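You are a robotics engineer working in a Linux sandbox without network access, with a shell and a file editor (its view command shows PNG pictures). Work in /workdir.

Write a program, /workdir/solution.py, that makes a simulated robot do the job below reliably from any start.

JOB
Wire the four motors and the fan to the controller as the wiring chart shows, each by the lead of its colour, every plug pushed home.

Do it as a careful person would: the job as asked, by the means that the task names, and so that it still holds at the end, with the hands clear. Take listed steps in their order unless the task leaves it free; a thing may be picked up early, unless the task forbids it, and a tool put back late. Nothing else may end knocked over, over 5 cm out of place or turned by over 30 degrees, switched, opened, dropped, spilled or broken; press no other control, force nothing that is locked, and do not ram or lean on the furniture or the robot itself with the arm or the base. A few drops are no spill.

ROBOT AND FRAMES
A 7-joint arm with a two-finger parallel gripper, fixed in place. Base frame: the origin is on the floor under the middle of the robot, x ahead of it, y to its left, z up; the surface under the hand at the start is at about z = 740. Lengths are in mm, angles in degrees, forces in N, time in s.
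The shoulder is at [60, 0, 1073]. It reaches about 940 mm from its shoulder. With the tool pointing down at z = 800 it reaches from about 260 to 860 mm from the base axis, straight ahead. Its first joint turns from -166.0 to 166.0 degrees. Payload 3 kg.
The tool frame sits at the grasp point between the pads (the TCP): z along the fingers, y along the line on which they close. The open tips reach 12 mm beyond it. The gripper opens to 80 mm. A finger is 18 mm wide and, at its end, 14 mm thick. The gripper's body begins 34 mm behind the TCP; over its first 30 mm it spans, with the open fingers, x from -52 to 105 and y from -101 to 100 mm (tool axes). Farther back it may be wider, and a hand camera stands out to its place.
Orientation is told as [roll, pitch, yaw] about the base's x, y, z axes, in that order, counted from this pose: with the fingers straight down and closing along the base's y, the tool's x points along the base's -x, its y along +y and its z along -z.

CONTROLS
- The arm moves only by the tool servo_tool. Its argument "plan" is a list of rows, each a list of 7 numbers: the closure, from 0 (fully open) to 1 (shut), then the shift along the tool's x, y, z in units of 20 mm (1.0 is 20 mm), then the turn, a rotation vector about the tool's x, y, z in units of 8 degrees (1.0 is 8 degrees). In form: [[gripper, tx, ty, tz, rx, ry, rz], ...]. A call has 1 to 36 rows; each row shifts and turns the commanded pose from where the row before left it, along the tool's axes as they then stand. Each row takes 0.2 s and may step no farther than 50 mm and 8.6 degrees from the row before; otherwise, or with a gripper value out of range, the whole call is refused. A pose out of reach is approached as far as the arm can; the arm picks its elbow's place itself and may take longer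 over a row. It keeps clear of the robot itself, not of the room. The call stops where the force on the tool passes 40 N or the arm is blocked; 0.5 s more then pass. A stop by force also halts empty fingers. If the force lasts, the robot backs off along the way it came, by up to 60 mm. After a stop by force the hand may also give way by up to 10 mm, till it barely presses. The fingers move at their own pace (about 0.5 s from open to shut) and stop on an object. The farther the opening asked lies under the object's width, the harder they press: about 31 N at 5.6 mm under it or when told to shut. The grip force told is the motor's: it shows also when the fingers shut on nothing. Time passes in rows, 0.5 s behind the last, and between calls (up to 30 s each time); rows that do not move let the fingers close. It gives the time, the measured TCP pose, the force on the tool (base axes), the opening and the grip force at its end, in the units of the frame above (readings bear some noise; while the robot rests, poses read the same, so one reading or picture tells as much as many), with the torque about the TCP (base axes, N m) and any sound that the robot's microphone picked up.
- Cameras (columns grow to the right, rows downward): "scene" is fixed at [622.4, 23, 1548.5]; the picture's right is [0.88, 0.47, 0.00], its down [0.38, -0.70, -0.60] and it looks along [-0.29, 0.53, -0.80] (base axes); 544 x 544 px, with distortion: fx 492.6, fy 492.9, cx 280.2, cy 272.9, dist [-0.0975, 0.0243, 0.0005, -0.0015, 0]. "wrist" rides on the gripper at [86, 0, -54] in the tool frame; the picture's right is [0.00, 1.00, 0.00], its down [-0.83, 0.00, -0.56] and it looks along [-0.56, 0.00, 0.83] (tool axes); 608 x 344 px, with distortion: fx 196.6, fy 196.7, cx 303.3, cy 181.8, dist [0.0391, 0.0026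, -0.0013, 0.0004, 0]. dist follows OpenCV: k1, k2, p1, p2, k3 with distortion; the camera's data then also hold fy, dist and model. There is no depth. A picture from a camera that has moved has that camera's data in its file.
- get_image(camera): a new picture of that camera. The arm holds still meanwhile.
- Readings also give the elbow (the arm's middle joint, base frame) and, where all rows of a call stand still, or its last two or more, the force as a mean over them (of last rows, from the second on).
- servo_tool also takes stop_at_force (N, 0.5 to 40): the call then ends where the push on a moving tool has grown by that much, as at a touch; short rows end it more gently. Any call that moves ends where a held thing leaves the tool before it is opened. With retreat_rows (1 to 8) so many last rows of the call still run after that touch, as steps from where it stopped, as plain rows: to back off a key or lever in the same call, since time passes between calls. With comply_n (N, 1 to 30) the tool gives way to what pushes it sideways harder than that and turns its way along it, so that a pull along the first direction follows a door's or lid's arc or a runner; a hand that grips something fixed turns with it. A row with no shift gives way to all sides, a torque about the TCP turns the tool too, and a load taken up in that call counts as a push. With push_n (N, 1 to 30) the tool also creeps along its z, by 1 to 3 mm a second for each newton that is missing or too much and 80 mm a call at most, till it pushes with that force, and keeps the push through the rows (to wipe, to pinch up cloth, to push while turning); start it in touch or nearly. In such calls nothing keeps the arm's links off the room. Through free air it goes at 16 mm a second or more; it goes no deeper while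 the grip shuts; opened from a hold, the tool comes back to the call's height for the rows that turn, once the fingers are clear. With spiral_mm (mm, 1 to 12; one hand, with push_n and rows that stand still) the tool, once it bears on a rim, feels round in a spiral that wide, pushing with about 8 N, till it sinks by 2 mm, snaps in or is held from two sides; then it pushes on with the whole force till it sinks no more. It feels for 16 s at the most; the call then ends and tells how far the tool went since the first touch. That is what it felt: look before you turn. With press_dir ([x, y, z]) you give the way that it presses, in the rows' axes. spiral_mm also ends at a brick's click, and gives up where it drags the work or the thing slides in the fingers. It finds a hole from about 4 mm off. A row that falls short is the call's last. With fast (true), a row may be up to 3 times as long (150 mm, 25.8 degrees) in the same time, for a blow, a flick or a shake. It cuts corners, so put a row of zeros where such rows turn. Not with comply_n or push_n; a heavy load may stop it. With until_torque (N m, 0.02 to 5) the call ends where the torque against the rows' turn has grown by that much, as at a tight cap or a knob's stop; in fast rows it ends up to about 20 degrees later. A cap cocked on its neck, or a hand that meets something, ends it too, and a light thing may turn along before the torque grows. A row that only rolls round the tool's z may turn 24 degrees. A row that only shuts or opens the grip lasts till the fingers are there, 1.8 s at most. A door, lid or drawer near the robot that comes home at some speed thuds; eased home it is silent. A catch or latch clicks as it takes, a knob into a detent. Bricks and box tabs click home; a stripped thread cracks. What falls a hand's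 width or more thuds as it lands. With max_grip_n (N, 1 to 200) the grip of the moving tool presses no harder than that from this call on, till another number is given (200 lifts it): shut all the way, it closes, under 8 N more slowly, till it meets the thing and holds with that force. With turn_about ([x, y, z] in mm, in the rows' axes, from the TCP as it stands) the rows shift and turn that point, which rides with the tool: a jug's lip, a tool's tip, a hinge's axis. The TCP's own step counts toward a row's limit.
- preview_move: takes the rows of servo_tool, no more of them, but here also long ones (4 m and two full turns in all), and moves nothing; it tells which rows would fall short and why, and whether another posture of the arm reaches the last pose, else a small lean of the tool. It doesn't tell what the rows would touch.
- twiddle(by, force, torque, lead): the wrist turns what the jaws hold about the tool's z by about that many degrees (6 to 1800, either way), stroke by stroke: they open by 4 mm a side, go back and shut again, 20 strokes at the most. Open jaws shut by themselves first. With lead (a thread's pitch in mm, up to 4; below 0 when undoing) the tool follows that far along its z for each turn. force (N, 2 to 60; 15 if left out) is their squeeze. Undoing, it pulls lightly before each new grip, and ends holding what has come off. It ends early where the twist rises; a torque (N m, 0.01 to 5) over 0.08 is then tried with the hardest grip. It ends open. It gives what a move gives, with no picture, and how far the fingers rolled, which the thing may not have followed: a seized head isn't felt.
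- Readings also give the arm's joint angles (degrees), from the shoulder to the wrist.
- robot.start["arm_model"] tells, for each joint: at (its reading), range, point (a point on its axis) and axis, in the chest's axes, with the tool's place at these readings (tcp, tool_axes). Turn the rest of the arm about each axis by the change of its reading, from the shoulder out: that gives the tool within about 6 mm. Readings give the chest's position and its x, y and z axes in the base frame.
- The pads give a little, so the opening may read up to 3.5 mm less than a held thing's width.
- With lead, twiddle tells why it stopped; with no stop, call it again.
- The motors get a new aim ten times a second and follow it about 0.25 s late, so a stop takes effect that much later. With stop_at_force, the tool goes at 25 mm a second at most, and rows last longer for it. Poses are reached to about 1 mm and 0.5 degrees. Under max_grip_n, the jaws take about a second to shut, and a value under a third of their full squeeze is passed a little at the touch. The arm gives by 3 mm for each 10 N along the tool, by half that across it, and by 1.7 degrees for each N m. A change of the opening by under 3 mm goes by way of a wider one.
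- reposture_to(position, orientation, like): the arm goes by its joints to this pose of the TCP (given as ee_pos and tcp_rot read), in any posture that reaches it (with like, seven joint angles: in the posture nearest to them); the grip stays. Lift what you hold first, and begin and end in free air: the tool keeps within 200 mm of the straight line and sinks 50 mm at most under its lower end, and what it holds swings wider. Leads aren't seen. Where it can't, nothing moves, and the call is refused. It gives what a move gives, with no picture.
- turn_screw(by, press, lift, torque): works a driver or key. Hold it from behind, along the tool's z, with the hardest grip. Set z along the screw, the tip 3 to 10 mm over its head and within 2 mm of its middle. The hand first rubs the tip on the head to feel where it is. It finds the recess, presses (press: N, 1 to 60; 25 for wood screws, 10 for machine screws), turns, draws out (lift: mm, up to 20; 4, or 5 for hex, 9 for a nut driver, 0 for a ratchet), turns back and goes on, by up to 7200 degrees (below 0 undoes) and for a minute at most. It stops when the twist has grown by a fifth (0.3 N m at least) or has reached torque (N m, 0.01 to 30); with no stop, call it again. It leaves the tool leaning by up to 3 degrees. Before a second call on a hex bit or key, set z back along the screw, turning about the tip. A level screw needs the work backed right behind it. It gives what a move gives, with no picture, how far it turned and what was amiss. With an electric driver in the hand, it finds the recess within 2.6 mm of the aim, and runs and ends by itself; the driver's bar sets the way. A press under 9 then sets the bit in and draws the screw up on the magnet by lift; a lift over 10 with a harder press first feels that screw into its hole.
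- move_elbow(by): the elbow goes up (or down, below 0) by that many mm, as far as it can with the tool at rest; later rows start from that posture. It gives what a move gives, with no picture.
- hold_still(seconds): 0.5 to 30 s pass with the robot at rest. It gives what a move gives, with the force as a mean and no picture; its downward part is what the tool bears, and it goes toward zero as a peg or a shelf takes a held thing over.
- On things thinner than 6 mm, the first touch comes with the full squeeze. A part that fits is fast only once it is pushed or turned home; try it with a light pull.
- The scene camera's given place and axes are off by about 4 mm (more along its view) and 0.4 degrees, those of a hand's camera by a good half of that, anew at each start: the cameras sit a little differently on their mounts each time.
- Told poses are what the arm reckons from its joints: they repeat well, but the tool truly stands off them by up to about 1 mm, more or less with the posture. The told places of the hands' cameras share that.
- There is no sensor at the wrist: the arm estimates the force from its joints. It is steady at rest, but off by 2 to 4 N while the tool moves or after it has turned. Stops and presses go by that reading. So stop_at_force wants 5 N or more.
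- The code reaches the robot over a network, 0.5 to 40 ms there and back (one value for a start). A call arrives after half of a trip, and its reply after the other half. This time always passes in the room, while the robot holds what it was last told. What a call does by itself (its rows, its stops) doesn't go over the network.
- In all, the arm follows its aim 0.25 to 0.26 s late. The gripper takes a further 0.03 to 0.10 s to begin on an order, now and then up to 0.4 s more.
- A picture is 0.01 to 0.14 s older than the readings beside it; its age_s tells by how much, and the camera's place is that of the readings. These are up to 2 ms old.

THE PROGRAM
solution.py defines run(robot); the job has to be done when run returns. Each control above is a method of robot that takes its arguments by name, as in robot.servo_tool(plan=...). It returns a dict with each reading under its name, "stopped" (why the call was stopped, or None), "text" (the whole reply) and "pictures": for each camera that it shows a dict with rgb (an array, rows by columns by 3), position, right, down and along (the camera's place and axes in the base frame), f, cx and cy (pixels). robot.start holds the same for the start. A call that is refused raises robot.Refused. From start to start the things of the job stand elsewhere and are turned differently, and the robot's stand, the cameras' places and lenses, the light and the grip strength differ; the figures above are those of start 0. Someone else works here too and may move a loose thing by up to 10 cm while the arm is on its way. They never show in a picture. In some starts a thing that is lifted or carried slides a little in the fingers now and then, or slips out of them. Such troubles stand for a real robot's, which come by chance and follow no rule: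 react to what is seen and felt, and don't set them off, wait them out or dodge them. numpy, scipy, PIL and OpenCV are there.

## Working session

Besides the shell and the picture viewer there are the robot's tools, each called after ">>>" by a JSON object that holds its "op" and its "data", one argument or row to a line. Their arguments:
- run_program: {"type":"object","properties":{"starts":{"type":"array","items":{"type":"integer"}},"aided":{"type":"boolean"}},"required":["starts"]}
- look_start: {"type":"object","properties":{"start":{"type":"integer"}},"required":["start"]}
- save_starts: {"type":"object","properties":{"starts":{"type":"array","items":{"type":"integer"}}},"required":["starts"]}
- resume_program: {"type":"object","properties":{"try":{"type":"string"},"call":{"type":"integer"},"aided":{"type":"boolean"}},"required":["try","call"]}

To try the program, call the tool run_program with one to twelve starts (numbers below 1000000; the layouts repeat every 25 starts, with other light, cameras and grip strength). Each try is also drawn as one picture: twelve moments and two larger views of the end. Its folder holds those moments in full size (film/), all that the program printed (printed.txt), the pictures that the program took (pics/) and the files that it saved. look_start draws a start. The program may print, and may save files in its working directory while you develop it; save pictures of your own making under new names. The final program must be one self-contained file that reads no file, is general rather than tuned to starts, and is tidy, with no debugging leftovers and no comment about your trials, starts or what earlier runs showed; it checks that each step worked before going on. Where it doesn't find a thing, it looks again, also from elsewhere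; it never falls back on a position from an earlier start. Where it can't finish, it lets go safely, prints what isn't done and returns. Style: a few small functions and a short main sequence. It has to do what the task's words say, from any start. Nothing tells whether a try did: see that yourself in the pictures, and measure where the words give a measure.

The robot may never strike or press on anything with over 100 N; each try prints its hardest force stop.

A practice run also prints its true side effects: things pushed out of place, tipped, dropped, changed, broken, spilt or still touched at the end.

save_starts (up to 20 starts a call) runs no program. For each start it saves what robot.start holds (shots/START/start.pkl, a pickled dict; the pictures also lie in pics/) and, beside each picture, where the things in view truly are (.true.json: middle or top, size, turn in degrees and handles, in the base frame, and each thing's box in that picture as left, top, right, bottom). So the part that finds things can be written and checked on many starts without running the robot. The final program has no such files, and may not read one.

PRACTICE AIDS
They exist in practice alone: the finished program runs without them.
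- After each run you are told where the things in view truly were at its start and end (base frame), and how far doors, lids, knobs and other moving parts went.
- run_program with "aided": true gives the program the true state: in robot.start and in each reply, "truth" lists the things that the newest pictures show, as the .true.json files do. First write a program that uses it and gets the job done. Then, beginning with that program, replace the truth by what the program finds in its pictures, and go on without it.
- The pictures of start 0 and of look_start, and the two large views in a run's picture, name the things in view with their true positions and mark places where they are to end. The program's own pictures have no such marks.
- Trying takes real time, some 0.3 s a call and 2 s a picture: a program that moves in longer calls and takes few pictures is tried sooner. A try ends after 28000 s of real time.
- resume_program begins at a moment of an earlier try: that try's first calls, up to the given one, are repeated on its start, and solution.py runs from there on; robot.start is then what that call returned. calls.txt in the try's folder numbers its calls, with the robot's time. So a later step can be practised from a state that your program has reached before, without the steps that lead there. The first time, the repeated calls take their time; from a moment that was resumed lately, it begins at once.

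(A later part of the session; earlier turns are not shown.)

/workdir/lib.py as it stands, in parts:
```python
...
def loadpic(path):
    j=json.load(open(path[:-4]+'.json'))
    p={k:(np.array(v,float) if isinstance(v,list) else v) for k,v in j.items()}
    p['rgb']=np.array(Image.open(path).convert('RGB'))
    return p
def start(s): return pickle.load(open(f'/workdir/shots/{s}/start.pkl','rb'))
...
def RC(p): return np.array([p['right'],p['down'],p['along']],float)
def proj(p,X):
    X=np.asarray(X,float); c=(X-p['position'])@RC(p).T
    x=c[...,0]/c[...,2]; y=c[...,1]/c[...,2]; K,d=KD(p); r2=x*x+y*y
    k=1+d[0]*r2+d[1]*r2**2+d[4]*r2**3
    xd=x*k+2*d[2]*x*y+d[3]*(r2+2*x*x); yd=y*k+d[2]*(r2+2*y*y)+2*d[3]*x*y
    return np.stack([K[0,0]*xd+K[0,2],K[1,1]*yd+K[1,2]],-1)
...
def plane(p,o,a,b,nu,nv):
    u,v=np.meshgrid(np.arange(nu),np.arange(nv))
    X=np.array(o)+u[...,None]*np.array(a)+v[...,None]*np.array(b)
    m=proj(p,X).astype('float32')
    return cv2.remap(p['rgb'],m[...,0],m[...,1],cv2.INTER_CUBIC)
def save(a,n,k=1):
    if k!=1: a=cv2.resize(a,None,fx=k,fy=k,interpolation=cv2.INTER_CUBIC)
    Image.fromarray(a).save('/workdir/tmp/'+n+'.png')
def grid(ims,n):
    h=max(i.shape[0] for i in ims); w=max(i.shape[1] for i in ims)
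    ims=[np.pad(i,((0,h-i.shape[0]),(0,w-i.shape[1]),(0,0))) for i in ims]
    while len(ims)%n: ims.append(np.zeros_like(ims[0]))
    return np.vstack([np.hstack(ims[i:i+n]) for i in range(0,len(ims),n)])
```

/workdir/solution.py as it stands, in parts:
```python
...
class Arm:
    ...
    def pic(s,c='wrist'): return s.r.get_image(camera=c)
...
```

>>> {"op": "run_program", "data": {
  "starts": [0],
  "aided": true
}}

```text
start 0: the program ran to its end; ended at 45 s after 54 calls; force stops 0; side effects: none; picture: runs/005_start0/film.png
truly, at the start (base frame, mm): red lead middle [219.0, 605.0, 743.0]; red plug middle [309.0, 670.0, 745.0], turned -67.0 degrees; red plug middle [328.0, 625.0, 745.0], turned -67.0 degrees; yellow lead middle [144.0, 706.0, 743.0]; yellow plug middle [208.0, 798.0, 745.0], turned -47.0 degrees; yellow plug middle [240.0, 763.0, 745.0], turned -47.0 degrees; blue lead middle [289.0, 469.0, 743.0]; blue plug middle [345.0, 566.0, 745.0], turned -43.0 degrees; blue plug middle [380.0, 533.0, 745.0], turned -43.0 degrees; green lead middle [554.0, 277.0, 743.0]; green plug middle [578.0, 386.0, 745.0], turned -25.0 degrees; green plug middle [622.0, 366.0, 745.0], turned -25.0 degrees; white lead middle [327.0, 398.0, 743.0]; white plug middle [392.0, 489.0, 745.0], turned -48.0 degrees; white plug middle [424.0, 454.0, 745.0], turned -48.0 degrees; orange pulley middle [-14.0, 742.0, 748.0], turned -45.0 degrees
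truly, at the end (base frame, mm): red lead middle [219.0, 605.0, 743.0]; red plug middle [309.0, 670.0, 745.0], turned -67.0 degrees; red plug middle [328.0, 625.0, 745.0], turned -67.0 degrees; yellow lead middle [144.0, 706.0, 743.0]; blue lead middle [366.0, 532.0, 752.0]; blue plug middle [448.0, 618.0, 776.0], turned -45.0 degrees; blue plug middle [468.0, 555.0, 745.0], turned -58.0 degrees; green lead middle [554.0, 277.0, 743.0]; green plug middle [578.0, 386.0, 745.0], turned -25.0 degrees; green plug middle [622.0, 366.0, 745.0], turned -25.0 degrees; white lead middle [327.0, 398.0, 743.0]; white plug middle [392.0, 489.0, 745.0], turned -48.0 degrees; white plug middle [424.0, 454.0, 745.0], turned -48.0 degrees; wiring chart middle [608.0, 800.0, 873.0], turned -41.0 degrees; red hook middle [158.0, 909.0, 748.0], turned -49.0 degrees
ed one ['mean force: [-7.63, -4.83, -0.7]', 'the tool went since the first touch: [8.4, 4.1, 3.1]', 'heard: snap', 'stopped in row 3: it sank and bears again, or is held from two sides; the commanded pose is now the measured one']
clock: 31.4
ee_pos: [445.5, 614.3, 784.1]
tcp_rot: [0.3, -10.8, 44.9]
contact_force: [-4.4, -0.1, -1.8]
mean force: [-7.63, -4.83, -0.7]
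torque: [0.02, -0.53, -0.03]
opening: 15.2
grip_force: 30.1
joint angles: [51.0, 49.8, 7.8, 90.9, -15.5, 29.7, 23.4]
elbow: [236.0, 235.9, 1214.0]
joints allow a turn about the tool's z of: [130.0, -250.0]
the tool went since the first touch: [8.4, 4.1, 3.1]
chest position: [0.0, -0.0, 1072.9]
chest axes: [[1.0, 0.0, 0.0], [0.0, 1.0, 0.0], [0.0, 0.0, 1.0]]
heard: snap
stopped in row 3: it sank and bears again, or is held from two sides; the commanded pose is now the measured one
by [0, 0, 0] 32.5 at [283.69 -10.04  44.1 ] [0.3, -10.8, 44.9] F [-3.04 -2.76 -1.3 ] op 15.2 30.9 None ['mean force: [-4.2, 0.27, -1.28]']
by [0, -0.7, 0] 33.6 at [283.69 -10.04  44.1 ] [0.3, -10.8, 44.9] F [-2.83 -2.69 -1.1 ] op 15.2 31.2 None ['mean force: [-3.95, 0.3, -1.13]']
by [0, -0.7, 0] 34.7 at [283.69 -10.04  44.1 ] [0.3, -10.9, 44.9] F [-2.47  1.48 -2.5 ] op 15.2 30.7 None ['mean force: [-0.63, 2.93, -2.39]']
by [0, -0.7, 0] 35.8 at [283.76 -10.11  44.1 ] [0.3, -11.0, 44.9] F [-3.89  6.72 -2.9 ] op 15.2 30.9 None ['mean force: [1.85, 7.39, -3.2]']
by [0, -0.7, 0] 36.9 at [283.76 -10.11  44.1 ] [0.3, -11.0, 44.9] F [-3.96  6.65 -2.8 ] op 15.2 31.1 None ['mean force: [1.93, 7.41, -2.87]']
by [0, -0.7, 0] 38.0 at [283.76 -10.39  44.1 ] [0.4, -11.0, 44.9] F [-3.61  9.26 -3.9 ] op 15.2 30.5 None ['mean force: [3.89, 9.08, -3.94]']
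by [0, -0.7, 0] 39.1 at [283.76 -10.39  44.  ] [0.4, -11.1, 44.9] F [-4.1   8.91 -2.2 ] op 15.2 30.8 None ['mean force: [3.51, 9.22, -2.51]']
by [0, -0.7, 0] 40.2 at [283.69 -11.46  44.  ] [0.3, -11.0, 44.9] F [-3.75 10.25 -3.8 ] op 15.2 31.2 None ['mean force: [4.71, 9.84, -3.48]']
by [0, -0.7, 0] 41.3 at [283.69 -12.02  44.  ] [0.4, -11.2, 44.9] F [-4.03 10.11 -2.3 ] op 15.2 31.0 None ['mean force: [4.49, 10.1, -2.04]']
push 42.9 at [283.34  -9.97  44.1 ] [0.0, -10.6, 45.0] F [ -1.34 -18.74   4.8 ] op 15.2 30.9 None ['mean force: [-12.04, -9.94, 4.88]']
grip 44.2 at [283.2   -9.83  43.6 ] [0.0, -10.7, 45.0] F [-2.69 -0.57 -2.  ] op 26.2 0.1 None ['mean force: [-2.63, 1.21, -1.34]']
by [0, 0, 50] 45.1 at [283.41  -5.52  93.3 ] [0.0, -10.6, 45.0] F [-1.41  0.99 -3.  ] op 26.2 0.2 None []
```

```bash
cd /workdir; d=$(ls -d runs/* | tail -1); cat $d/printed.txt
```

```text
to [ 246.95 -120.02   73.81] 2.5 at [ 246.85 -119.57   73.9 ] [0.1, -11.8, 47.1] F [-2.33 -3.04 -0.5 ] op 30.1 0.1 None []
by [0, 0, 0] 3.2 at [ 246.92 -119.78   73.8 ] [0.1, -11.9, 47.0] F [-1.98 -1.7  -0.2 ] op 30.1 0.0 None ['mean force: [-2.76, 0.04, -0.36]']
by [0, 0, 0] 4.0 at [ 246.92 -119.78   73.8 ] [0.1, -11.9, 47.0] F [-1.98 -1.7   0.1 ] op 30.1 0.0 None ['mean force: [-2.63, 0.15, -0.08]']
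by [0, 0, 0] 4.7 at [ 246.92 -119.78   73.8 ] [0.1, -11.9, 47.0] F [-1.41 -1.41  0.4 ] op 30.1 0.1 None ['mean force: [-2.41, 0.02, 0.25]']
by [0.3, 0, 0] 5.4 at [ 246.92 -119.78   73.8 ] [0.1, -11.9, 47.0] F [-1.41 -1.41  0.4 ] op 30.1 0.0 None []
by [0.3, 0, 0] 6.1 at [ 247.7 -120.    73.8] [0.1, -11.9, 47.0] F [-3.18 -0.35  0.1 ] op 30.1 0.1 None []
by [0.3, 0, 0] 6.8 at [ 247.7 -120.    73.8] [0.1, -11.9, 47.0] F [-2.97  0.    0.1 ] op 30.1 0.0 None []
by [0.3, 0, 0] 7.5 at [ 247.7 -120.    73.8] [0.1, -11.9, 47.0] F [-3.11  0.14 -0.5 ] op 30.1 0.1 None []
by [0.3, 0, 0] 8.2 at [ 247.7 -120.    73.8] [0.1, -11.9, 47.0] F [-2.97  0.42 -0.6 ] op 30.1 0.1 None []
by [0.3, 0, 0] 8.9 at [ 248.9  -120.49   74.  ] [0.1, -11.9, 47.0] F [-3.04  0.64 -0.8 ] op 30.1 0.2 None []
by [-0.3, 0, 0] 9.6 at [ 248.83 -120.42   74.  ] [0.1, -11.9, 47.0] F [-3.32  0.07 -0.6 ] op 30.1 0.1 None []
by [-0.3, 0, 0] 10.3 at [ 247.84 -120.     74.  ] [0.1, -11.9, 47.0] F [-2.26  0.71 -0.5 ] op 30.1 0.0 None []
by [-0.3, 0, 0] 11.0 at [ 247.77 -120.07   74.  ] [0.1, -11.9, 47.0] F [-1.91  0.49 -0.9 ] op 30.1 0.1 None []
by [-0.3, 0, 0] 11.8 at [ 247.84 -120.     74.  ] [0.1, -11.9, 47.0] F [-2.19  0.78 -1.  ] op 30.1 0.0 None []
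by [-0.3, 0, 0] 12.5 at [ 247.84 -120.     74.  ] [0.1, -11.9, 47.0] F [-2.62  0.49 -0.6 ] op 30.1 0.0 None []
by [-0.3, 0, 0] 13.2 at [ 247.13 -119.71   74.  ] [0.1, -11.9, 47.0] F [-3.11 -0.28 -0.7 ] op 30.1 0.1 None []
by [0, 0, 0.3] 13.9 at [ 247.13 -119.71   74.  ] [0.1, -11.9, 47.0] F [-2.83 -0.42 -1.1 ] op 30.1 0.1 None []
by [0, 0, 0.3] 14.6 at [ 247.13 -119.71   74.1 ] [0.1, -11.9, 47.0] F [-2.83 -0.42 -0.8 ] op 30.1 0.1 None []
by [0, 0, 0.3] 15.3 at [ 247.13 -119.71   74.9 ] [0.1, -11.9, 47.0] F [-3.82  1.41 -1.6 ] op 30.1 0.2 None []
by [0, 0, 0.3] 16.0 at [ 247.06 -119.78   74.8 ] [0.1, -11.9, 47.0] F [-3.96  1.13 -1.3 ] op 30.1 0.0 None []
to [ 246.95 -120.02   73.81] 16.7 at [ 247.06 -119.93   73.8 ] [0.1, -11.9, 47.0] F [-3.18 -0.49 -1.1 ] op 30.1 0.2 None []
to [ 246.95 -120.02   73.81] 17.4 at [ 246.85 -120.     73.9 ] [-0.1, -12.4, 47.0] F [-1.91  0.49 -1.7 ] op 30.1 0.1 None []
to [ 246.95 -120.02   73.81] 18.1 at [ 246.92 -119.78   73.9 ] [0.1, -11.9, 47.0] F [-2.47 -0.21 -2.1 ] op 30.1 0.1 None []
to [ 246.95 -120.02   73.81] 18.8 at [ 246.92 -119.78   73.9 ] [0.1, -11.9, 47.0] F [-2.19 -0.35 -1.6 ] op 30.1 0.0 None []
to [ 246.95 -120.02   23.81] 19.8 at [ 247.42 -120.7    24.2 ] [-0.4, -11.8, 47.1] F [-1.98 -1.84 -0.4 ] op 30.1 0.0 None []
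to [ 246.95 -120.02   13.81] 20.9 at [ 246.99 -119.71   13.4 ] [0.1, -12.0, 47.0] F [-1.34 -0.64  1.1 ] op 30.1 0.0 None []
grip 21.8 at [ 246.78 -119.64   13.3 ] [0.0, -12.3, 47.0] F [-1.41 -0.57 -1.2 ] op 15.2 30.7 None ['mean force: [-0.95, -0.23, -0.51]']
by [0, 0, 40] 22.7 at [ 246.78 -120.21   53.1 ] [-0.1, -12.2, 47.0] F [-2.26 -0.42 -1.1 ] op 15.2 31.2 None []
to [281.   -34.77  41.31] 24.0 at [281.36 -34.58  41.7 ] [0.1, -12.2, 44.9] F [-0.85 -3.54 -0.3 ] op 15.2 30.8 None []
to [281.   -22.77  41.31] 24.7 at [280.86 -22.91  40.5 ] [0.2, -12.0, 44.9] F [-1.91 -2.05  0.3 ] op 15.2 30.4 None []
spiral 31.4 at [283.69 -10.04  44.1 ] [0.3, -10.8, 44.9] F [-3.04 -3.18 -1.8 ] op 15.2 30.1 stopped in row 3: it sank and bears again, or is held from two sides; the commanded pose is now the measured one ['mean force: [-7.63, -4.83, -0.7]', 'the tool went since the first touch: [8.4, 4.1, 3.1]', 'heard: snap', 'stopped in row 3: it sank and bears again, or is held from two sides; the commanded pose is now the measured one']
clock: 31.4
ee_pos: [445.5, 614.3, 784.1]
tcp_rot: [0.3, -10.8, 44.9]
contact_force: [-4.4, -0.1, -1.8]
mean force: [-7.63, -4.83, -0.7]
torque: [0.02, -0.53, -0.03]
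opening: 15.2
grip_force: 30.1
joint angles: [51.0, 49.8, 7.8, 90.9, -15.5, 29.7, 23.4]
elbow: [236.0, 235.9, 1214.0]
joints allow a turn about the tool's z of: [130.0, -250.0]
the tool went since the first touch: [8.4, 4.1, 3.1]
chest position: [0.0, -0.0, 1072.9]
chest axes: [[1.0, 0.0, 0.0], [0.0, 1.0, 0.0], [0.0, 0.0, 1.0]]
heard: snap
stopped in row 3: it sank and bears again, or is held from two sides; the commanded pose is now the measured one
by [0, 0, 0] 32.5 at [283.69 -10.04  44.1 ] [0.3, -10.8, 44.9] F [-3.04 -2.76 -1.3 ] op 15.2 30.9 None ['mean force: [-4.2, 0.27, -1.28]']
by [0, -0.7, 0] 33.6 at [283.69 -10.04  44.1 ] [0.3, -10.8, 44.9] F [-2.83 -2.69 -1.1 ] op 15.2 31.2 None ['mean force: [-3.95, 0.3, -1.13]']
by [0, -0.7, 0] 34.7 at [283.69 -10.04  44.1 ] [0.3, -10.9, 44.9] F [-2.47  1.48 -2.5 ] op 15.2 30.7 None ['mean force: [-0.63, 2.93, -2.39]']
by [0, -0.7, 0] 35.8 at [283.76 -10.11  44.1 ] [0.3, -11.0, 44.9] F [-3.89  6.72 -2.9 ] op 15.2 30.9 None ['mean force: [1.85, 7.39, -3.2]']
by [0, -0.7, 0] 36.9 at [283.76 -10.11  44.1 ] [0.3, -11.0, 44.9] F [-3.96  6.65 -2.8 ] op 15.2 31.1 None ['mean force: [1.93, 7.41, -2.87]']
by [0, -0.7, 0] 38.0 at [283.76 -10.39  44.1 ] [0.4, -11.0, 44.9] F [-3.61  9.26 -3.9 ] op 15.2 30.5 None ['mean force: [3.89, 9.08, -3.94]']
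by [0, -0.7, 0] 39.1 at [283.76 -10.39  44.  ] [0.4, -11.1, 44.9] F [-4.1   8.91 -2.2 ] op 15.2 30.8 None ['mean force: [3.51, 9.22, -2.51]']
by [0, -0.7, 0] 40.2 at [283.69 -11.46  44.  ] [0.3, -11.0, 44.9] F [-3.75 10.25 -3.8 ] op 15.2 31.2 None ['mean force: [4.71, 9.84, -3.48]']
by [0, -0.7, 0] 41.3 at [283.69 -12.02  44.  ] [0.4, -11.2, 44.9] F [-4.03 10.11 -2.3 ] op 15.2 31.0 None ['mean force: [4.49, 10.1, -2.04]']
push 42.9 at [283.34  -9.97  44.1 ] [0.0, -10.6, 45.0] F [ -1.34 -18.74   4.8 ] op 15.2 30.9 None ['mean force: [-12.04, -9.94, 4.88]']
grip 44.2 at [283.2   -9.83  43.6 ] [0.0, -10.7, 45.0] F [-2.69 -0.57 -2.  ] op 26.2 0.1 None ['mean force: [-2.63, 1.21, -1.34]']
by [0, 0, 50] 45.1 at [283.41  -5.52  93.3 ] [0.0, -10.6, 45.0] F [-1.41  0.99 -3.  ] op 26.2 0.2 None []
```

```bash
cd /workdir; python3 -c "
from lib import *
fs=sorted(glob.glob('runs/005_start0/pics/*wrist.png'))[1:]
print(fs)
ims=[cv2.resize(loadpic(f)['rgb'][::-1,::-1][10:190,215:395],None,fx=2,fy=2,interpolation=cv2.INTER_CUBIC) for f in fs]
save(grid(ims,5),'a')
"
```

```text
['runs/005_start0/pics/028_wrist.png', 'runs/005_start0/pics/031_wrist.png', 'runs/005_start0/pics/034_wrist.png', 'runs/005_start0/pics/036_wrist.png', 'runs/005_start0/pics/038_wrist.png', 'runs/005_start0/pics/040_wrist.png', 'runs/005_start0/pics/043_wrist.png', 'runs/005_start0/pics/054_wrist.png', 'runs/005_start0/pics/058_wrist.png', 'runs/005_start0/pics/060_wrist.png']
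```

View /workdir/tmp/a.png

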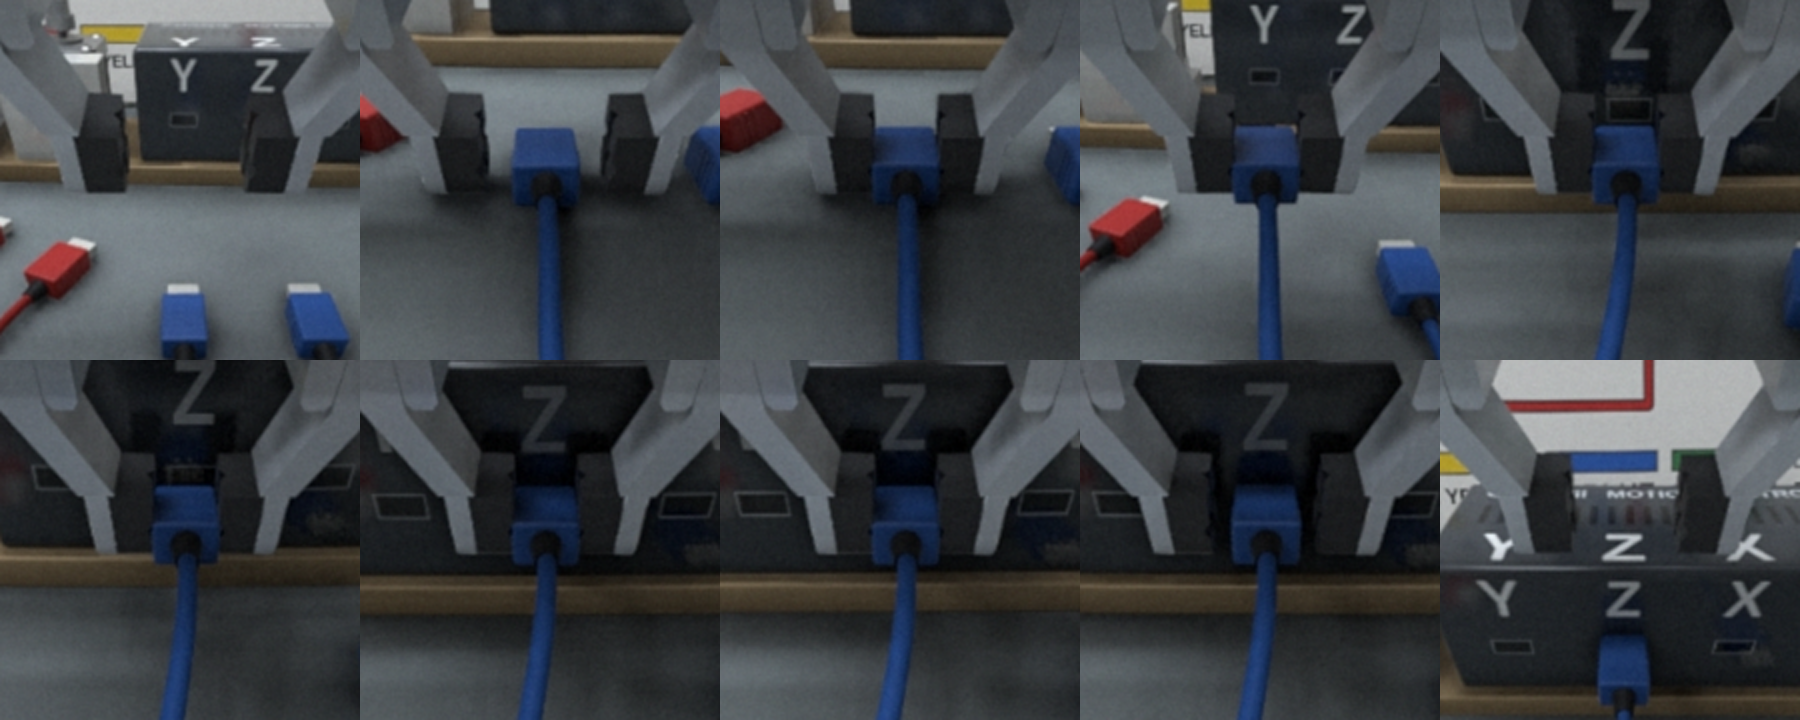

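```bash
cd /workdir; cat > coarse.py <<'E'
from lib import *
def rz(a):
    c,s=np.cos(np.radians(a)),np.sin(np.radians(a)); return np.array([[c,-s,0],[s,c,0],[0,0,1.]])
def sample(pic,X,img=None):
    img=pic['rgb'] if img is None else img
    m=proj(pic,X).astype('float32')
    c=(X-pic['position'])@RC(pic).T
    m[np.hypot(c[...,0],c[...,1])>1.8*c[...,2]]=-9
    return cv2.remap(img.astype('float32'),m[...,0],m[...,1],cv2.INTER_LINEAR,borderMode=cv2.BORDER_CONSTANT,borderValue=[np.nan]*3)
HOUS=[-285,-217,-149,143,211]
def rig_template():
    u,v=np.meshgrid(np.arange(-340,340,1.),np.arange(-340,340,1.))
    t=np.zeros(u.shape,'float32')
    def box(a,b,c,d,val): t[(u>a)&(u<b)&(v>c)&(v<d)]=val
    for h in HOUS:
        box(h-34,h+34,0,26,-.3)
        box(h-27,h+27,0,18,1)
    box(-103,103,0,66,-.7)
    for p in range(-80,81,40): box(p-7,p+7,6,22,0)
    box(211-20,211+20,22,62,-1)
    return t
def find_rig(pic):
    g=np.arange(-1100,1100,4.); x,y=np.meshgrid(g,g)
    im=np.log(sample(pic,np.stack([x,y,0*x+803],-1),cv2.GaussianBlur(pic['rgb'],(0,0),.8)).mean(-1)+15)
    ok=np.isfinite(im); im=np.where(ok,im,0).astype('float32'); okf=ok.astype('float32')
    bg=cv2.GaussianBlur(im,(0,0),30)/(cv2.GaussianBlur(okf,(0,0),30)+1e-6)
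    im=np.clip(np.where(ok,im-bg,0),-.6,.6).astype('float32')
    T=cv2.resize(rig_template(),None,fx=.25,fy=.25,interpolation=cv2.INTER_AREA); n=len(T); res=[]
    for a in range(0,360,2):
        t=cv2.warpAffine(T,cv2.getRotationMatrix2D(((n-1)/2,)*2,-a,1),(n,n))
        pos=np.maximum(t,0); neg=np.maximum(-t,0)
        s=np.minimum(cv2.matchTemplate(im,pos/pos.sum(),cv2.TM_CCORR),cv2.matchTemplate(-im,neg/neg.sum(),cv2.TM_CCORR))+cv2.matchTemplate(im,pos/pos.sum()-neg/neg.sum(),cv2.TM_CCORR)
        j,i=np.unravel_index(s.argmax(),s.shape)
        res.append((s[j,i],g[0]+4*(i+(n-1)/2),g[0]+4*(j+(n-1)/2),a))
    res.sort(reverse=True); b=res[0]
    second=next(r for r in res if np.hypot(r[1]-b[1],r[2]-b[2])>30 or abs((r[3]-b[3]+180)%360-180)>15)
    return b,second
if __name__=='__main__':
    import time
    ims=[]
    for s in list(range(28))+[50,51]:
        t=time.time(); p=start(s)['pictures']['scene']; b,sec=find_rig(p); print(s,np.round(b,2),np.round(sec,2),round(time.time()-t,1))
        R=rz(b[3]); ims.append(plane(p,np.r_[b[1:3],803]-R[:,0]*330+R[:,1]*80,R[:,0]*1.5,-R[:,1]*1.5,400,70))
    save(grid(ims,3),'a')
E
python3 coarse.py
```

```text
0 [  0.78 478.   590.   314.  ] [  0.74 126.   194.   166.  ] 4.3
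1 [  1.03 494.   542.   136.  ] [  0.89 654.   742.   264.  ] 4.5
2 [  1.05 426.   610.   134.  ] [  1.01 418.   594.   314.  ] 4.5
3 [  1.16 458.   510.   136.  ] [   1.1  354.  -150.   326. ] 4.5
4 [  1.14 494.   534.   134.  ] [  0.82 498.   434.   244.  ] 3.4
5 [  1.08 498.   534.   316.  ] [  1.05 506.   550.   136.  ] 3.8
6 [  0.98 374.   570.   314.  ] [  0.93 382.   586.   134.  ] 2.8
7 [  0.99 442.   642.   314.  ] [  0.83 450.   658.   136.  ] 2.5
8 [  1.16 294.   -70.   334.  ] [  0.94 478.   534.   314.  ] 2.7
9 [  0.9 382.  670.  134. ] [  0.69 374.   650.   314.  ] 3.0
10 [  1.04 486.   546.   136.  ] [  0.98 474.   530.   314.  ] 3.0
11 [   0.94 -486.    742.    312.  ] [  0.78 426.   606.   136.  ] 2.6
12 [  1.14   6.   214.   138.  ] [  1.07 -14.   190.   152.  ] 2.7
13 [  0.95 598.   582.   136.  ] [  0.83 586.   566.   314.  ] 2.5
14 [  1.07 466.   574.   134.  ] [  1.04 458.   558.   314.  ] 2.9
15 [  1.08 486.   526.   314.  ] [  0.99 498.   542.   134.  ] 3.0
16 [  1. 758. -30. 334.] [  0.97 518.   562.   316.  ] 3.6
17 [  0.95 462.   646.   136.  ] [  0.93 674.   -98.   118.  ] 3.5
18 [  1.12 518.   558.   314.  ] [  1. 530. 574. 134.] 2.7
19 [  1.07 410.   602.   314.  ] [  1.04 418.   622.   134.  ] 2.5
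20 [  1.04 374.   566.   314.  ] [  0.83 386.   582.   134.  ] 2.7
21 [  0.91 590.   558.   316.  ] [  0.8 598.  574.  136. ] 2.6
22 [  1.12 758.    46.    96.  ] [  1.07  74.   170.   276.  ] 2.5
23 [  0.97 506.   566.   316.  ] [  0.89 514.   582.   136.  ] 2.6
24 [  1.09 494.   594.   316.  ] [  1.08 502.   610.   136.  ] 2.8
25 [  0.92 -38.   126.   332.  ] [  0.85 138.   422.   210.  ] 3.6
26 [  1.07 482.   534.   316.  ] [  0.97  74.   206.   276.  ] 3.8
27 [  0.96 410.   606.   316.  ] [  0.8 418.  622.  136. ] 3.7
50 [  1.08 490.   598.   314.  ] [  0.9 746.   82.  264. ] 3.6
51 [  1.11 478.   526.   314.  ] [  0.98 486.   546.   134.  ] 2.8
```

View /workdir/tmp/a.png

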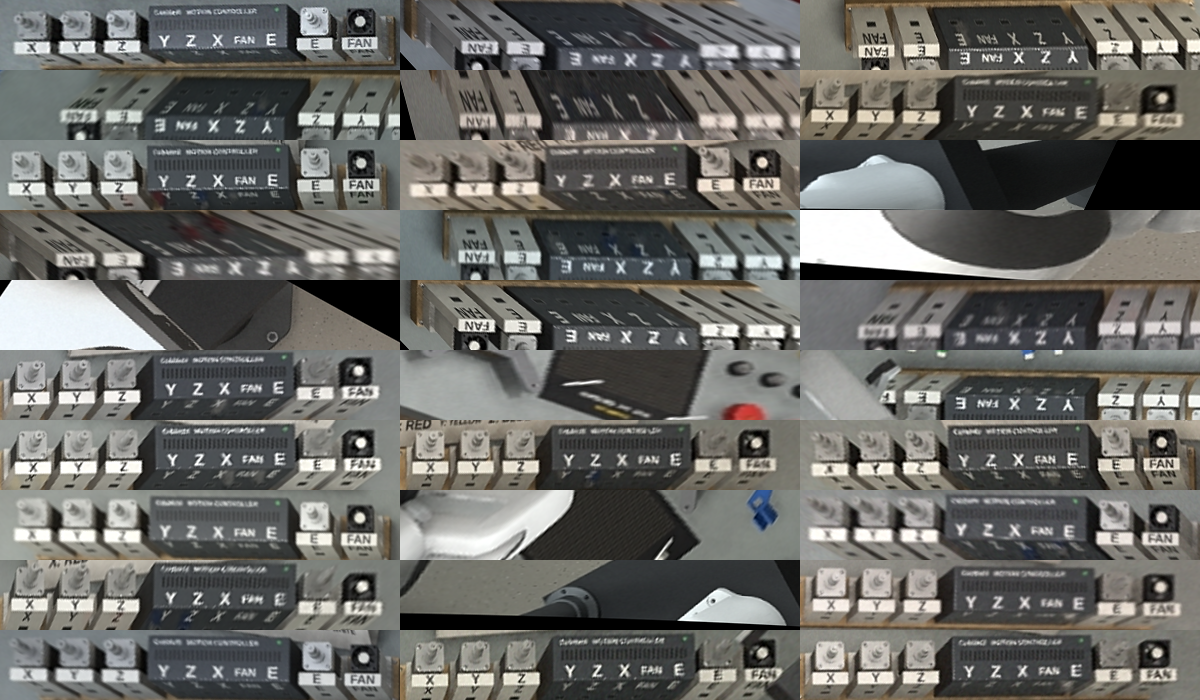

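```bash
cd /workdir; cat > coarse.py <<'E'
from lib import *
def rz(a):
    c,s=np.cos(np.radians(a)),np.sin(np.radians(a)); return np.array([[c,-s,0],[s,c,0],[0,0,1.]])
def sample(pic,X,img=None):
    img=pic['rgb'] if img is None else img
    m=proj(pic,X).astype('float32')
    c=(X-pic['position'])@RC(pic).T
    m[np.hypot(c[...,0],c[...,1])>1.8*c[...,2]]=-9
    return cv2.remap(img.astype('float32'),m[...,0],m[...,1],cv2.INTER_LINEAR,borderMode=cv2.BORDER_CONSTANT,borderValue=[np.nan]*3)
HOUS=[-285,-217,-149,143,211]
def find_rig(pic):
    g=np.arange(-1000,1000,4.); x,y=np.meshgrid(g,g)
    def layer(z,w):
        im=np.log(sample(pic,np.stack([x,y,0*x+z],-1))+15)@np.float32(w)
        ok=np.isfinite(im).astype('float32'); im=np.nan_to_num(im)
        return np.clip(ok*(im-cv2.GaussianBlur(im,(0,0),25)/(cv2.GaussianBlur(ok,(0,0),25)+1e-6)),-.6,.6)
    top,front,wood=layer(803,[1/3]*3),layer(765,[1/3]*3),layer(748,[1,0,-1])
    def mean(im,a,boxes):
        k=np.zeros((161,161),'float32')
        pts=np.array([(u,v) for u0,u1,v0,v1 in boxes for u in np.arange(u0,u1+1,3) for v in np.arange(v0,v1+1,3)])@rz(a)[:2,:2].T
        i=np.round(pts/4+80).astype(int); np.add.at(k,(i[:,1],i[:,0]),1/len(i)); return k
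    res=[]
    for a in np.arange(0,360,2):
        f=lambda im,plus,minus: cv2.filter2D(im,-1,mean(im,a,plus)-mean(im,a,minus),borderType=cv2.BORDER_CONSTANT)
        tops=[(h-24,h+24,3,15) for h in HOUS]
        cues=[f(top,tops[:3],[(-98,98,26,60)]),f(top,tops[3:],[(-98,98,26,60)]),3*f(top,tops,[(h+s*33-1,h+s*33+1,3,15) for h in HOUS for s in (-1,1)]),
              3*f(wood,[(-310,240,-8,-4)],[(-310,240,-30,-18)])]
        s=np.min(cues,0)
        r=np.hypot(x,y); s[(x*-np.sin(np.radians(a))+y*np.cos(np.radians(a))<.5*r)|(r<350)]=-1
        j,i=np.unravel_index(s.argmax(),s.shape)
        res.append((s[j,i],g[i],g[j],a,*[c[j,i] for c in cues]))
    res.sort(reverse=True); b=res[0]
    second=next(r for r in res if np.hypot(r[1]-b[1],r[2]-b[2])>30 or abs((r[3]-b[3]+180)%360-180)>15)
    return b,second
if __name__=='__main__':
    import time
    np.set_printoptions(suppress=True,linewidth=200)
    ims=[]; out={}
    for s in list(range(28))+[50,51]:
        t=time.time(); p=start(s)['pictures']['scene']; b,sec=find_rig(p); print(s,np.round(b,2),np.round(sec[:4],2),round(time.time()-t,1))
        R=rz(b[3]); ims.append(plane(p,np.r_[b[1:3],803]-R[:,0]*330+R[:,1]*80,R[:,0]*1.5,-R[:,1]*1.5,400,70))
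    save(grid(ims,3),'a')
E
python3 coarse.py
```

```text
0 [  0.49 484.   592.   314.     0.49   0.59   2.47   0.77] [  0.33 584.   864.   320.  ] 15.5
1 [  0.6  484.   528.   314.     0.6    0.61   1.94   0.87] [  0.35 452.   488.   330.  ] 10.3
2 [  0.7  420.   592.   314.     0.74   0.7    2.42   1.11] [  0.25 640.   848.   308.  ] 12.6
3 [  0.73 448.   496.   316.     0.81   0.73   1.83   0.96] [  0.37 360.   492.   334.  ] 10.7
4 [  0.43 488.   524.   314.     0.43   0.43   2.49   1.08] [  0.31 284.   728.   318.  ] 9.9
5 [  0.78 500.   532.   316.     0.87   0.78   2.03   0.97] [  0.39 720.   728.   324.  ] 10.1
6 [  0.69 372.   576.   314.     0.71   0.69   1.57   0.82] [  0.29 296.   600.    30.  ] 9.9
7 [  0.67 444.   644.   316.     0.81   0.67   2.5    0.71] [  0.25 396.   680.   322.  ] 10.0
8 [  0.6  476.   536.   314.     0.73   0.69   2.08   0.6 ] [  0.31 436.   576.   320.  ] 10.7
9 [  0.46 368.   660.   316.     0.47   0.46   0.54   0.91] [  0.44 304.   628.   300.  ] 10.0
10 [  0.73 476.   532.   314.     0.77   0.73   2.45   0.85] [  0.25 280.   604.   298.  ] 10.4
11 [  0.6  416.   596.   316.     0.65   0.6    1.82   0.79] [  0.29 516.   840.   322.  ] 10.9
12 [  0.55 452.   628.   314.     0.55   0.57   1.63   0.61] [  0.26 388.   676.    20.  ] 10.2
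13 [  0.59 588.   564.   314.     0.61   0.59   1.69   0.84] [  0.33 560.   516.   332.  ] 12.2
14 [  0.77 460.   560.   314.     0.77   0.81   1.87   0.89] [  0.32 676.   820.   322.  ] 14.0
15 [  0.69 492.   528.   314.     0.69   0.79   1.97   0.93] [  0.38 804.   644.   322.  ] 11.8
16 [  0.73 520.   560.   316.     0.74   0.76   2.14   0.73] [  0.31 872.   660.   310.  ] 10.9
17 [  0.68 456.   628.   314.     0.68   0.68   1.24   0.7 ] [  0.34 424.   644.   310.  ] 12.8
18 [  0.8  520.   560.   314.     0.82   0.8    1.54   0.81] [  0.37 812.   652.   308.  ] 9.8
19 [  0.8  412.   604.   314.     0.82   0.8    1.67   0.82] [  0.37 592.   864.    24.  ] 9.3
20 [  0.71 376.   568.   314.     0.71   0.76   2.35   0.91] [  0.27 252.   640.   300.  ] 9.3
21 [  0.55 592.   556.   314.     0.65   0.64   2.16   0.55] [  0.26 728.   792.   310.  ] 9.1
22 [  0.66 416.   528.   314.     0.76   0.73   1.49   0.66] [  0.34 600.   640.   310.  ] 9.9
23 [  0.72 504.   568.   314.     0.75   0.72   2.32   0.77] [  0.32 460.   616.   320.  ] 12.9
24 [  0.76 500.   592.   316.     0.8    0.76   1.59   1.07] [  0.39 780.   804.   330.  ] 11.1
25 [  0.31 440.   652.   318.     0.33   0.32   1.71   0.31] [  0.29 484.   596.   316.  ] 10.4
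26 [  0.68 484.   536.   316.     0.86   0.68   1.83   0.69] [  0.34 696.   736.    14.  ] 9.9
27 [  0.64 408.   608.   314.     0.72   0.69   1.89   0.64] [  0.28 364.   648.   320.  ] 12.8
50 [  0.79 492.   596.   314.     0.81   0.79   1.79   0.83] [  0.39 756.   784.   322.  ] 10.3
51 [  0.69 484.   524.   314.     0.76   0.75   1.17   0.69] [  0.37 696.   740.    16.  ] 14.1
```

```bash
cd /workdir; cat > coarse.py <<'E'
from lib import *
def rz(a):
    c,s=np.cos(np.radians(a)),np.sin(np.radians(a)); return np.array([[c,-s,0],[s,c,0],[0,0,1.]])
def sample(pic,X,img=None):
    img=pic['rgb'] if img is None else img
    m=proj(pic,X).astype('float32')
    c=(X-pic['position'])@RC(pic).T
    m[np.hypot(c[...,0],c[...,1])>1.8*c[...,2]]=-9
    return cv2.remap(img.astype('float32'),m[...,0],m[...,1],cv2.INTER_LINEAR,borderMode=cv2.BORDER_CONSTANT,borderValue=[np.nan]*3)
HOUS=[-285,-217,-149,143,211]
def find_rig(pic):
    u,v=np.meshgrid(np.arange(-900,900,4.),np.arange(300,1050,4.))
    def band(im,u0,u1,v0,v1):
        w,h=round((u1-u0)/4)+1,round((v1-v0)/4)+1
        return np.roll(cv2.blur(im,(w,h)),(-round((v0+v1)/8),-round((u0+u1)/8)),(0,1))
    res=[]
    for a in np.arange(0,360,1.5):
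        def layer(z,w):
            return np.log(sample(pic,np.stack([u,v,0*u+z],-1)@rz(a).T)+15)@np.float32(w)
        top=layer(803,[1/3]*3); ok=np.isfinite(top)
        if ok.mean()<.05: continue
        top=np.nan_to_num(top,nan=np.nanmedian(top)); wood=np.nan_to_num(layer(748,[1,0,-1]))
        dark=band(top,-96,96,28,60)
        white=[band(top,h-24,h+24,4,12) for h in HOUS]
        gaps=[band(top,h,h,4,12) for h in (-251,-183,177)]
        cues=[np.mean(white[:3],0)-dark,np.mean(white[3:],0)-dark,np.mean(white,0)-np.mean(gaps,0),band(wood,-300,240,-8,-4)-band(wood,-300,240,-32,-20),band(top,-96,96,-96,-64)-dark]
        s=np.prod([np.clip(c/k,0,1) for c,k in zip(cues,(.8,.8,.6,.3,.4))],0); s[:,:90]=s[:,-90:]=0
        j,i=np.unravel_index(s.argmax(),s.shape); c=rz(a)@[u[j,i],v[j,i],0]
        res.append((s[j,i],c[0],c[1],a,*[c[j,i] for c in cues]))
    res.sort(reverse=True); b=res[0]
    second=next(r for r in res if np.hypot(r[1]-b[1],r[2]-b[2])>30 or abs((r[3]-b[3]+180)%360-180)>15)
    return b,second
if __name__=='__main__':
    import time
    np.set_printoptions(suppress=True,linewidth=200)
    ims=[]; out={}
    for s in list(range(28))+[50,51]:
        t=time.time(); p=start(s)['pictures']['scene']; b,sec=find_rig(p); print(s,np.round(b,2),np.round(sec[:4],2),round(time.time()-t,1))
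E
python3 coarse.py
```

```text
0 [  0.42 483.66 596.8  315.     0.71   0.56   1.06   0.24   0.33] [   0.07  298.32 1004.01  321.  ] 6.2
1 [  0.11 513.06 456.65 330.     0.36   0.5    0.55   0.13   0.45] [  0.11 448.87 437.95 291.  ] 7.2
2 [  0.39 421.44 596.8  315.     0.92   0.75   1.06   0.4    0.17] [  0.15 318.97 604.17 295.5 ] 6.6
3 [  0.35 449.72 494.97 315.     0.99   0.82   0.92   0.23   0.18] [   0.13  947.13 -498.57  229.5 ] 7.9
4 [  0.22 428.29 405.75 324.     0.68   0.66   0.49   0.11   0.89] [  0.2  456.83 436.25 307.5 ] 7.6
5 [  1.   500.63 534.57 315.     0.93   0.82   1.01   0.33   0.47] [  0.19 671.62 767.89 324.  ] 8.4
6 [  0.43 374.41 575.88 313.5    0.71   0.71   1.16   0.19   0.34] [  0.13 331.73 545.75 301.5 ] 7.8
7 [  0.81 446.89 644.88 315.     0.85   0.76   1.3    0.26   0.42] [  0.09 400.05 615.97 294.  ] 7.9
8 [  0.6  480.83 537.4  315.     0.82   0.72   1.08   0.23   0.35] [  0.06 433.7  581.71 319.5 ] 7.9
9 [  0.24 342.36 568.22 298.5    0.74   0.75   0.35   0.15   0.66] [  0.17 281.38 634.45 285.  ] 6.6
10 [  0.46 478.   534.57 315.     0.94   0.77   1.18   0.26   0.23] [  0.15 434.37 500.75 301.5 ] 5.4
11 [  0.57 418.61 599.63 315.     0.57   0.64   0.79   0.34   0.41] [  0.13 508.35 907.61 310.5 ] 5.3
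12 [  0.44 455.38 630.74 315.     0.79   0.59   0.7    0.22   0.34] [  0.06 586.6  814.26 351.  ] 5.6
13 [  0.27 591.14 568.51 315.     0.76   0.65   0.91   0.34   0.14] [  0.14 614.23 485.78 331.5 ] 5.9
14 [  0.48 461.69 559.45 313.5    0.83   0.81   0.76   0.2    0.28] [  0.1  703.96  14.18 309.  ] 8.8
15 [  0.9  492.15 531.74 315.     0.95   0.78   0.88   0.28   0.53] [  0.23 755.59 685.19 321.  ] 6.5
16 [  0.75 523.26 562.86 315.     0.81   0.75   1.13   0.33   0.32] [  0.33 769.9  693.22 312.  ] 7.1
17 [  0.93 455.38 636.4  315.     0.83   0.75   0.63   0.3    0.44] [  0.07 439.94 587.87 334.5 ] 5.9
18 [  0.79 523.26 562.86 315.     0.92   0.72   0.69   0.26   0.5 ] [   0.12 1025.79   38.44  262.5 ] 6.1
19 [  0.78 412.95 610.94 315.     0.95   0.64   0.59   0.33   0.44] [   0.12  529.6  -118.34  202.5 ] 6.4
20 [  0.84 379.01 571.34 315.     0.86   0.67   1.22   0.36   0.49] [  0.18 322.17 529.95 298.5 ] 6.3
21 [  0.49 593.97 560.03 315.     0.79   0.62   1.04   0.19   0.43] [  0.05 766.16 844.17 289.5 ] 6.2
22 [  0.79 421.44 528.92 315.     0.99   0.76   0.75   0.25   0.5 ] [  0.11 669.39 636.29 342.  ] 9.0
23 [  0.7  509.12 571.34 315.     0.82   0.71   1.3    0.36   0.31] [  0.11 615.14 873.87 309.  ] 7.4
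24 [  0.67 494.97 596.8  315.     0.99   0.85   0.68   0.24   0.33] [  0.37 665.91 799.42 325.5 ] 6.6
25 [  0.1  573.67 873.68 321.     0.63   0.73   0.22   0.11   0.65] [  0.07 544.26 893.27 322.5 ] 8.6
26 [  0.74 489.32 534.57 315.     0.79   0.74   0.75   0.24   0.52] [  0.06 726.5  697.5  340.5 ] 8.7
27 [  0.83 412.95 610.94 315.     0.77   0.71   1.32   0.29   0.49] [  0.1  584.46 883.58 301.5 ] 8.5
50 [  0.9  497.8  599.63 315.     0.86   0.72   0.67   0.39   0.42] [  0.27 828.39 649.65 319.5 ] 12.1
51 [  0.58 486.33 527.68 313.5    0.64   0.7    0.64   0.25   0.54] [  0.09 391.23 545.58 295.5 ] 9.5/workdir/coarse.py:6: RuntimeWarning: overflow encountered in cast
  m=proj(pic,X).astype('float32')
```

```bash
cd /workdir; python3 - <<'E'
s=open('coarse.py').read()
s=s.replace("m=proj(pic,X).astype('float32')","m=np.clip(proj(pic,X),-9,9999).astype('float32')")
a=s.index("def find_rig"); b=s.index("if __name__")
s=s[:a]+'''def find_rig(pic):
    g=np.arange(-1300,1300,3.); x,y=np.meshgrid(g,g)
    def layer(z,w):
        return np.log(sample(pic,np.stack([x,y,0*x+z],-1))+15)@np.float32(w)
    layers=np.dstack([layer(803,[1/3]*3),layer(760,[1/3]*3),layer(747,[1,0,-1])])
    seen=np.isfinite(layers[...,0]); layers=np.where(np.isfinite(layers),layers,np.nanmedian(layers,(0,1)))
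    u,v=np.meshgrid(np.arange(-900,900,4.),np.arange(300,1050,4.))
    def band(im,u0,u1,v0,v1):
        w,h=round((u1-u0)/4)+1,round((v1-v0)/4)+1
        return np.roll(cv2.blur(im,(w,h)),(-round((v0+v1)/8),-round((u0+u1)/8)),(0,1))
    res=[]
    for a in np.arange(0,360,1.5):
        m=((np.dstack([u,v])@rz(a)[:2,:2].T-g[0])/3).astype('float32')
        top,front,wood=cv2.split(cv2.remap(layers,m,None,cv2.INTER_LINEAR))
        dark=band(top,-96,96,28,60)
        white=[band(top,h-24,h+24,4,12) for h in HOUS]
        gaps=[band(top,h,h,4,12) for h in (-251,-183,177)]
        strip=[band(wood,h-88,h+88,-8,-4)-band(wood,h-88,h+88,-32,-20) for h in (-220,-40,140)]
        cues=[np.min(white[:3],0)-dark,np.mean(white[3:],0)-dark,np.mean(white,0)-np.mean(gaps,0),np.min(strip,0)]
        s=np.prod([np.clip(c/k,0,1) for c,k in zip(cues,(.7,.7,.8,.25))],0); s[:,:90]=s[:,-90:]=0
        j,i=np.unravel_index(s.argmax(),s.shape); c=rz(a)@[u[j,i],v[j,i],0]
        res.append((s[j,i],c[0],c[1],a,*[c[j,i] for c in cues]))
    res.sort(reverse=True); b=res[0]
    second=next(r for r in res if np.hypot(r[1]-b[1],r[2]-b[2])>30 or abs((r[3]-b[3]+180)%360-180)>15)
    return b,second
'''+s[b:]
s+='''
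    for f in ('002','004','010'):
        print(f,*[np.round(x,2) for x in find_rig(loadpic(f'runs/004_start0/pics/{f}_wrist.png'))])
'''
open('coarse.py','w').write(s)
E
python3 coarse.py
```

```text
0 [  0.54 483.66 596.8  315.     0.68   0.5    0.98   0.19] [  0.02 438.56 648.1  316.5 ] 4.4
1 [  0.91 486.49 531.74 315.     0.76   0.64   0.84   0.25] [  0.07 513.06 456.65 330.  ] 3.9
2 [  0.99 421.44 596.8  315.     0.9    0.69   1.02   0.34] [  0.03 335.99 563.5  279.  ] 4.0
3 [  1.   452.55 497.8  315.     0.82   0.74   0.89   0.32] [  0.04 354.43 501.78 333.  ] 3.5
4 [  0.51 489.08 524.78 313.5    0.55   0.45   0.98   0.26] [  0.05 478.72 454.64 339.  ] 3.6
5 [  0.92 503.46 537.4  315.     0.65   0.7    1.     0.36] [  0.02 686.52 765.84 325.5 ] 3.7
6 [  0.65 377.31 578.63 313.5    0.53   0.65   1.15   0.23] [  0.02 268.52 595.81 289.5 ] 3.7
7 [  0.63 446.89 650.54 315.     0.63   0.49   1.07   0.29] [  0.05 403.3  698.1  316.5 ] 3.6
8 [  0.62 480.83 537.4  315.     0.8    0.71   1.08   0.16] [  0.23 434.16 588.46 313.5 ] 3.5
9 [  0.13 376.49 655.05 313.5    0.47   0.64   0.17   0.25] [  0.01 344.54 604.75 330.  ] 4.3
10 [  0.93 480.83 537.4  315.     0.8    0.65   1.28   0.35] [  0.05 432.26 503.24 298.5 ] 4.2
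11 [  0.65 421.44 596.8  315.     0.56   0.56   1.06   0.29] [  0.02 349.49 628.49 304.5 ] 3.9
12 [  0.32 458.21 627.91 315.     0.75   0.54   0.73   0.11] [  0.01 778.25 190.82 253.5 ] 3.5
13 [  0.93 591.14 568.51 315.     0.72   0.65   0.89   0.28] [  0.03 599.   490.17 348.  ] 3.9
14 [  0.69 464.6  562.2  313.5    0.59   0.76   0.66   0.25] [   0.05 1029.45  -64.69  259.5 ] 3.9
15 [  0.91 494.97 528.92 315.     0.87   0.74   0.95   0.23] [  0.03 758.41  11.24 310.5 ] 3.9
16 [  1.   523.26 562.86 315.     0.8    0.75   1.09   0.25] [  0.15 414.95 570.19 295.5 ] 3.9
17 [  0.6  455.38 636.4  315.     0.8    0.73   0.52   0.23] [  0.03 387.86 630.91 339.  ] 3.6
18 [  0.66 526.8  560.57 313.5    0.58   0.76   0.93   0.2 ] [  0.03 780.52   3.83 310.5 ] 3.3
19 [  0.51 418.61 605.28 315.     0.83   0.58   0.54   0.23] [  0.02 681.3   76.89 310.5 ] 3.5
20 [  0.92 379.01 571.34 315.     0.83   0.65   1.2    0.31] [  0.05 284.75 592.29 295.5 ] 3.6
21 [  0.51 596.8  562.86 315.     0.57   0.44   1.05   0.31] [  0.02 521.35 573.86 333.  ] 3.4
22 [  0.65 424.26 526.09 315.     0.79   0.72   0.77   0.17] [  0.02 399.98 507.76 303.  ] 3.4
23 [  0.99 509.12 571.34 315.     0.8    0.7    1.22   0.27] [  0.02 463.06 621.89 318.  ] 3.4
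24 [  1.   500.63 596.8  315.     0.77   0.79   0.9    0.31] [  0.03 386.41 610.9  286.5 ] 3.4
25 [  0.19 483.66 602.45 315.     0.29   0.39   1.01   0.21] [  0.03 438.41 653.75 316.5 ] 3.6
26 [  0.65 489.32 534.57 315.     0.77   0.73   0.71   0.18] [  0.04 393.12 550.91 295.5 ] 3.5
27 [  0.97 412.95 610.94 315.     0.74   0.68   1.2    0.26] [  0.01 339.92 606.47 339.  ] 3.4
50 [  0.78 497.8  599.63 315.     0.79   0.7    0.63   0.35] [  0.05 483.76 540.38 334.5 ] 3.6
51 [  0.53 486.49 531.74 315.     0.73   0.48   0.62   0.3 ] [  0.09 391.23 545.58 295.5 ] 3.8
002 [  0.82 489.32 596.8  315.     0.85   0.57   1.09   0.29] [  0.02 477.16 540.66 336.     0.59   0.34   0.38   0.02]
004 [  0.97 489.32 596.8  315.     0.95   0.69   1.07   0.25] [  0.04 441.67 645.28 312.     0.49   0.31   0.54   0.04]
010 [  0.69 489.32 596.8  315.     0.77   0.49   0.8    0.35] [  0.06 474.99 531.27 334.5    0.64   0.74   0.27   0.05]
```

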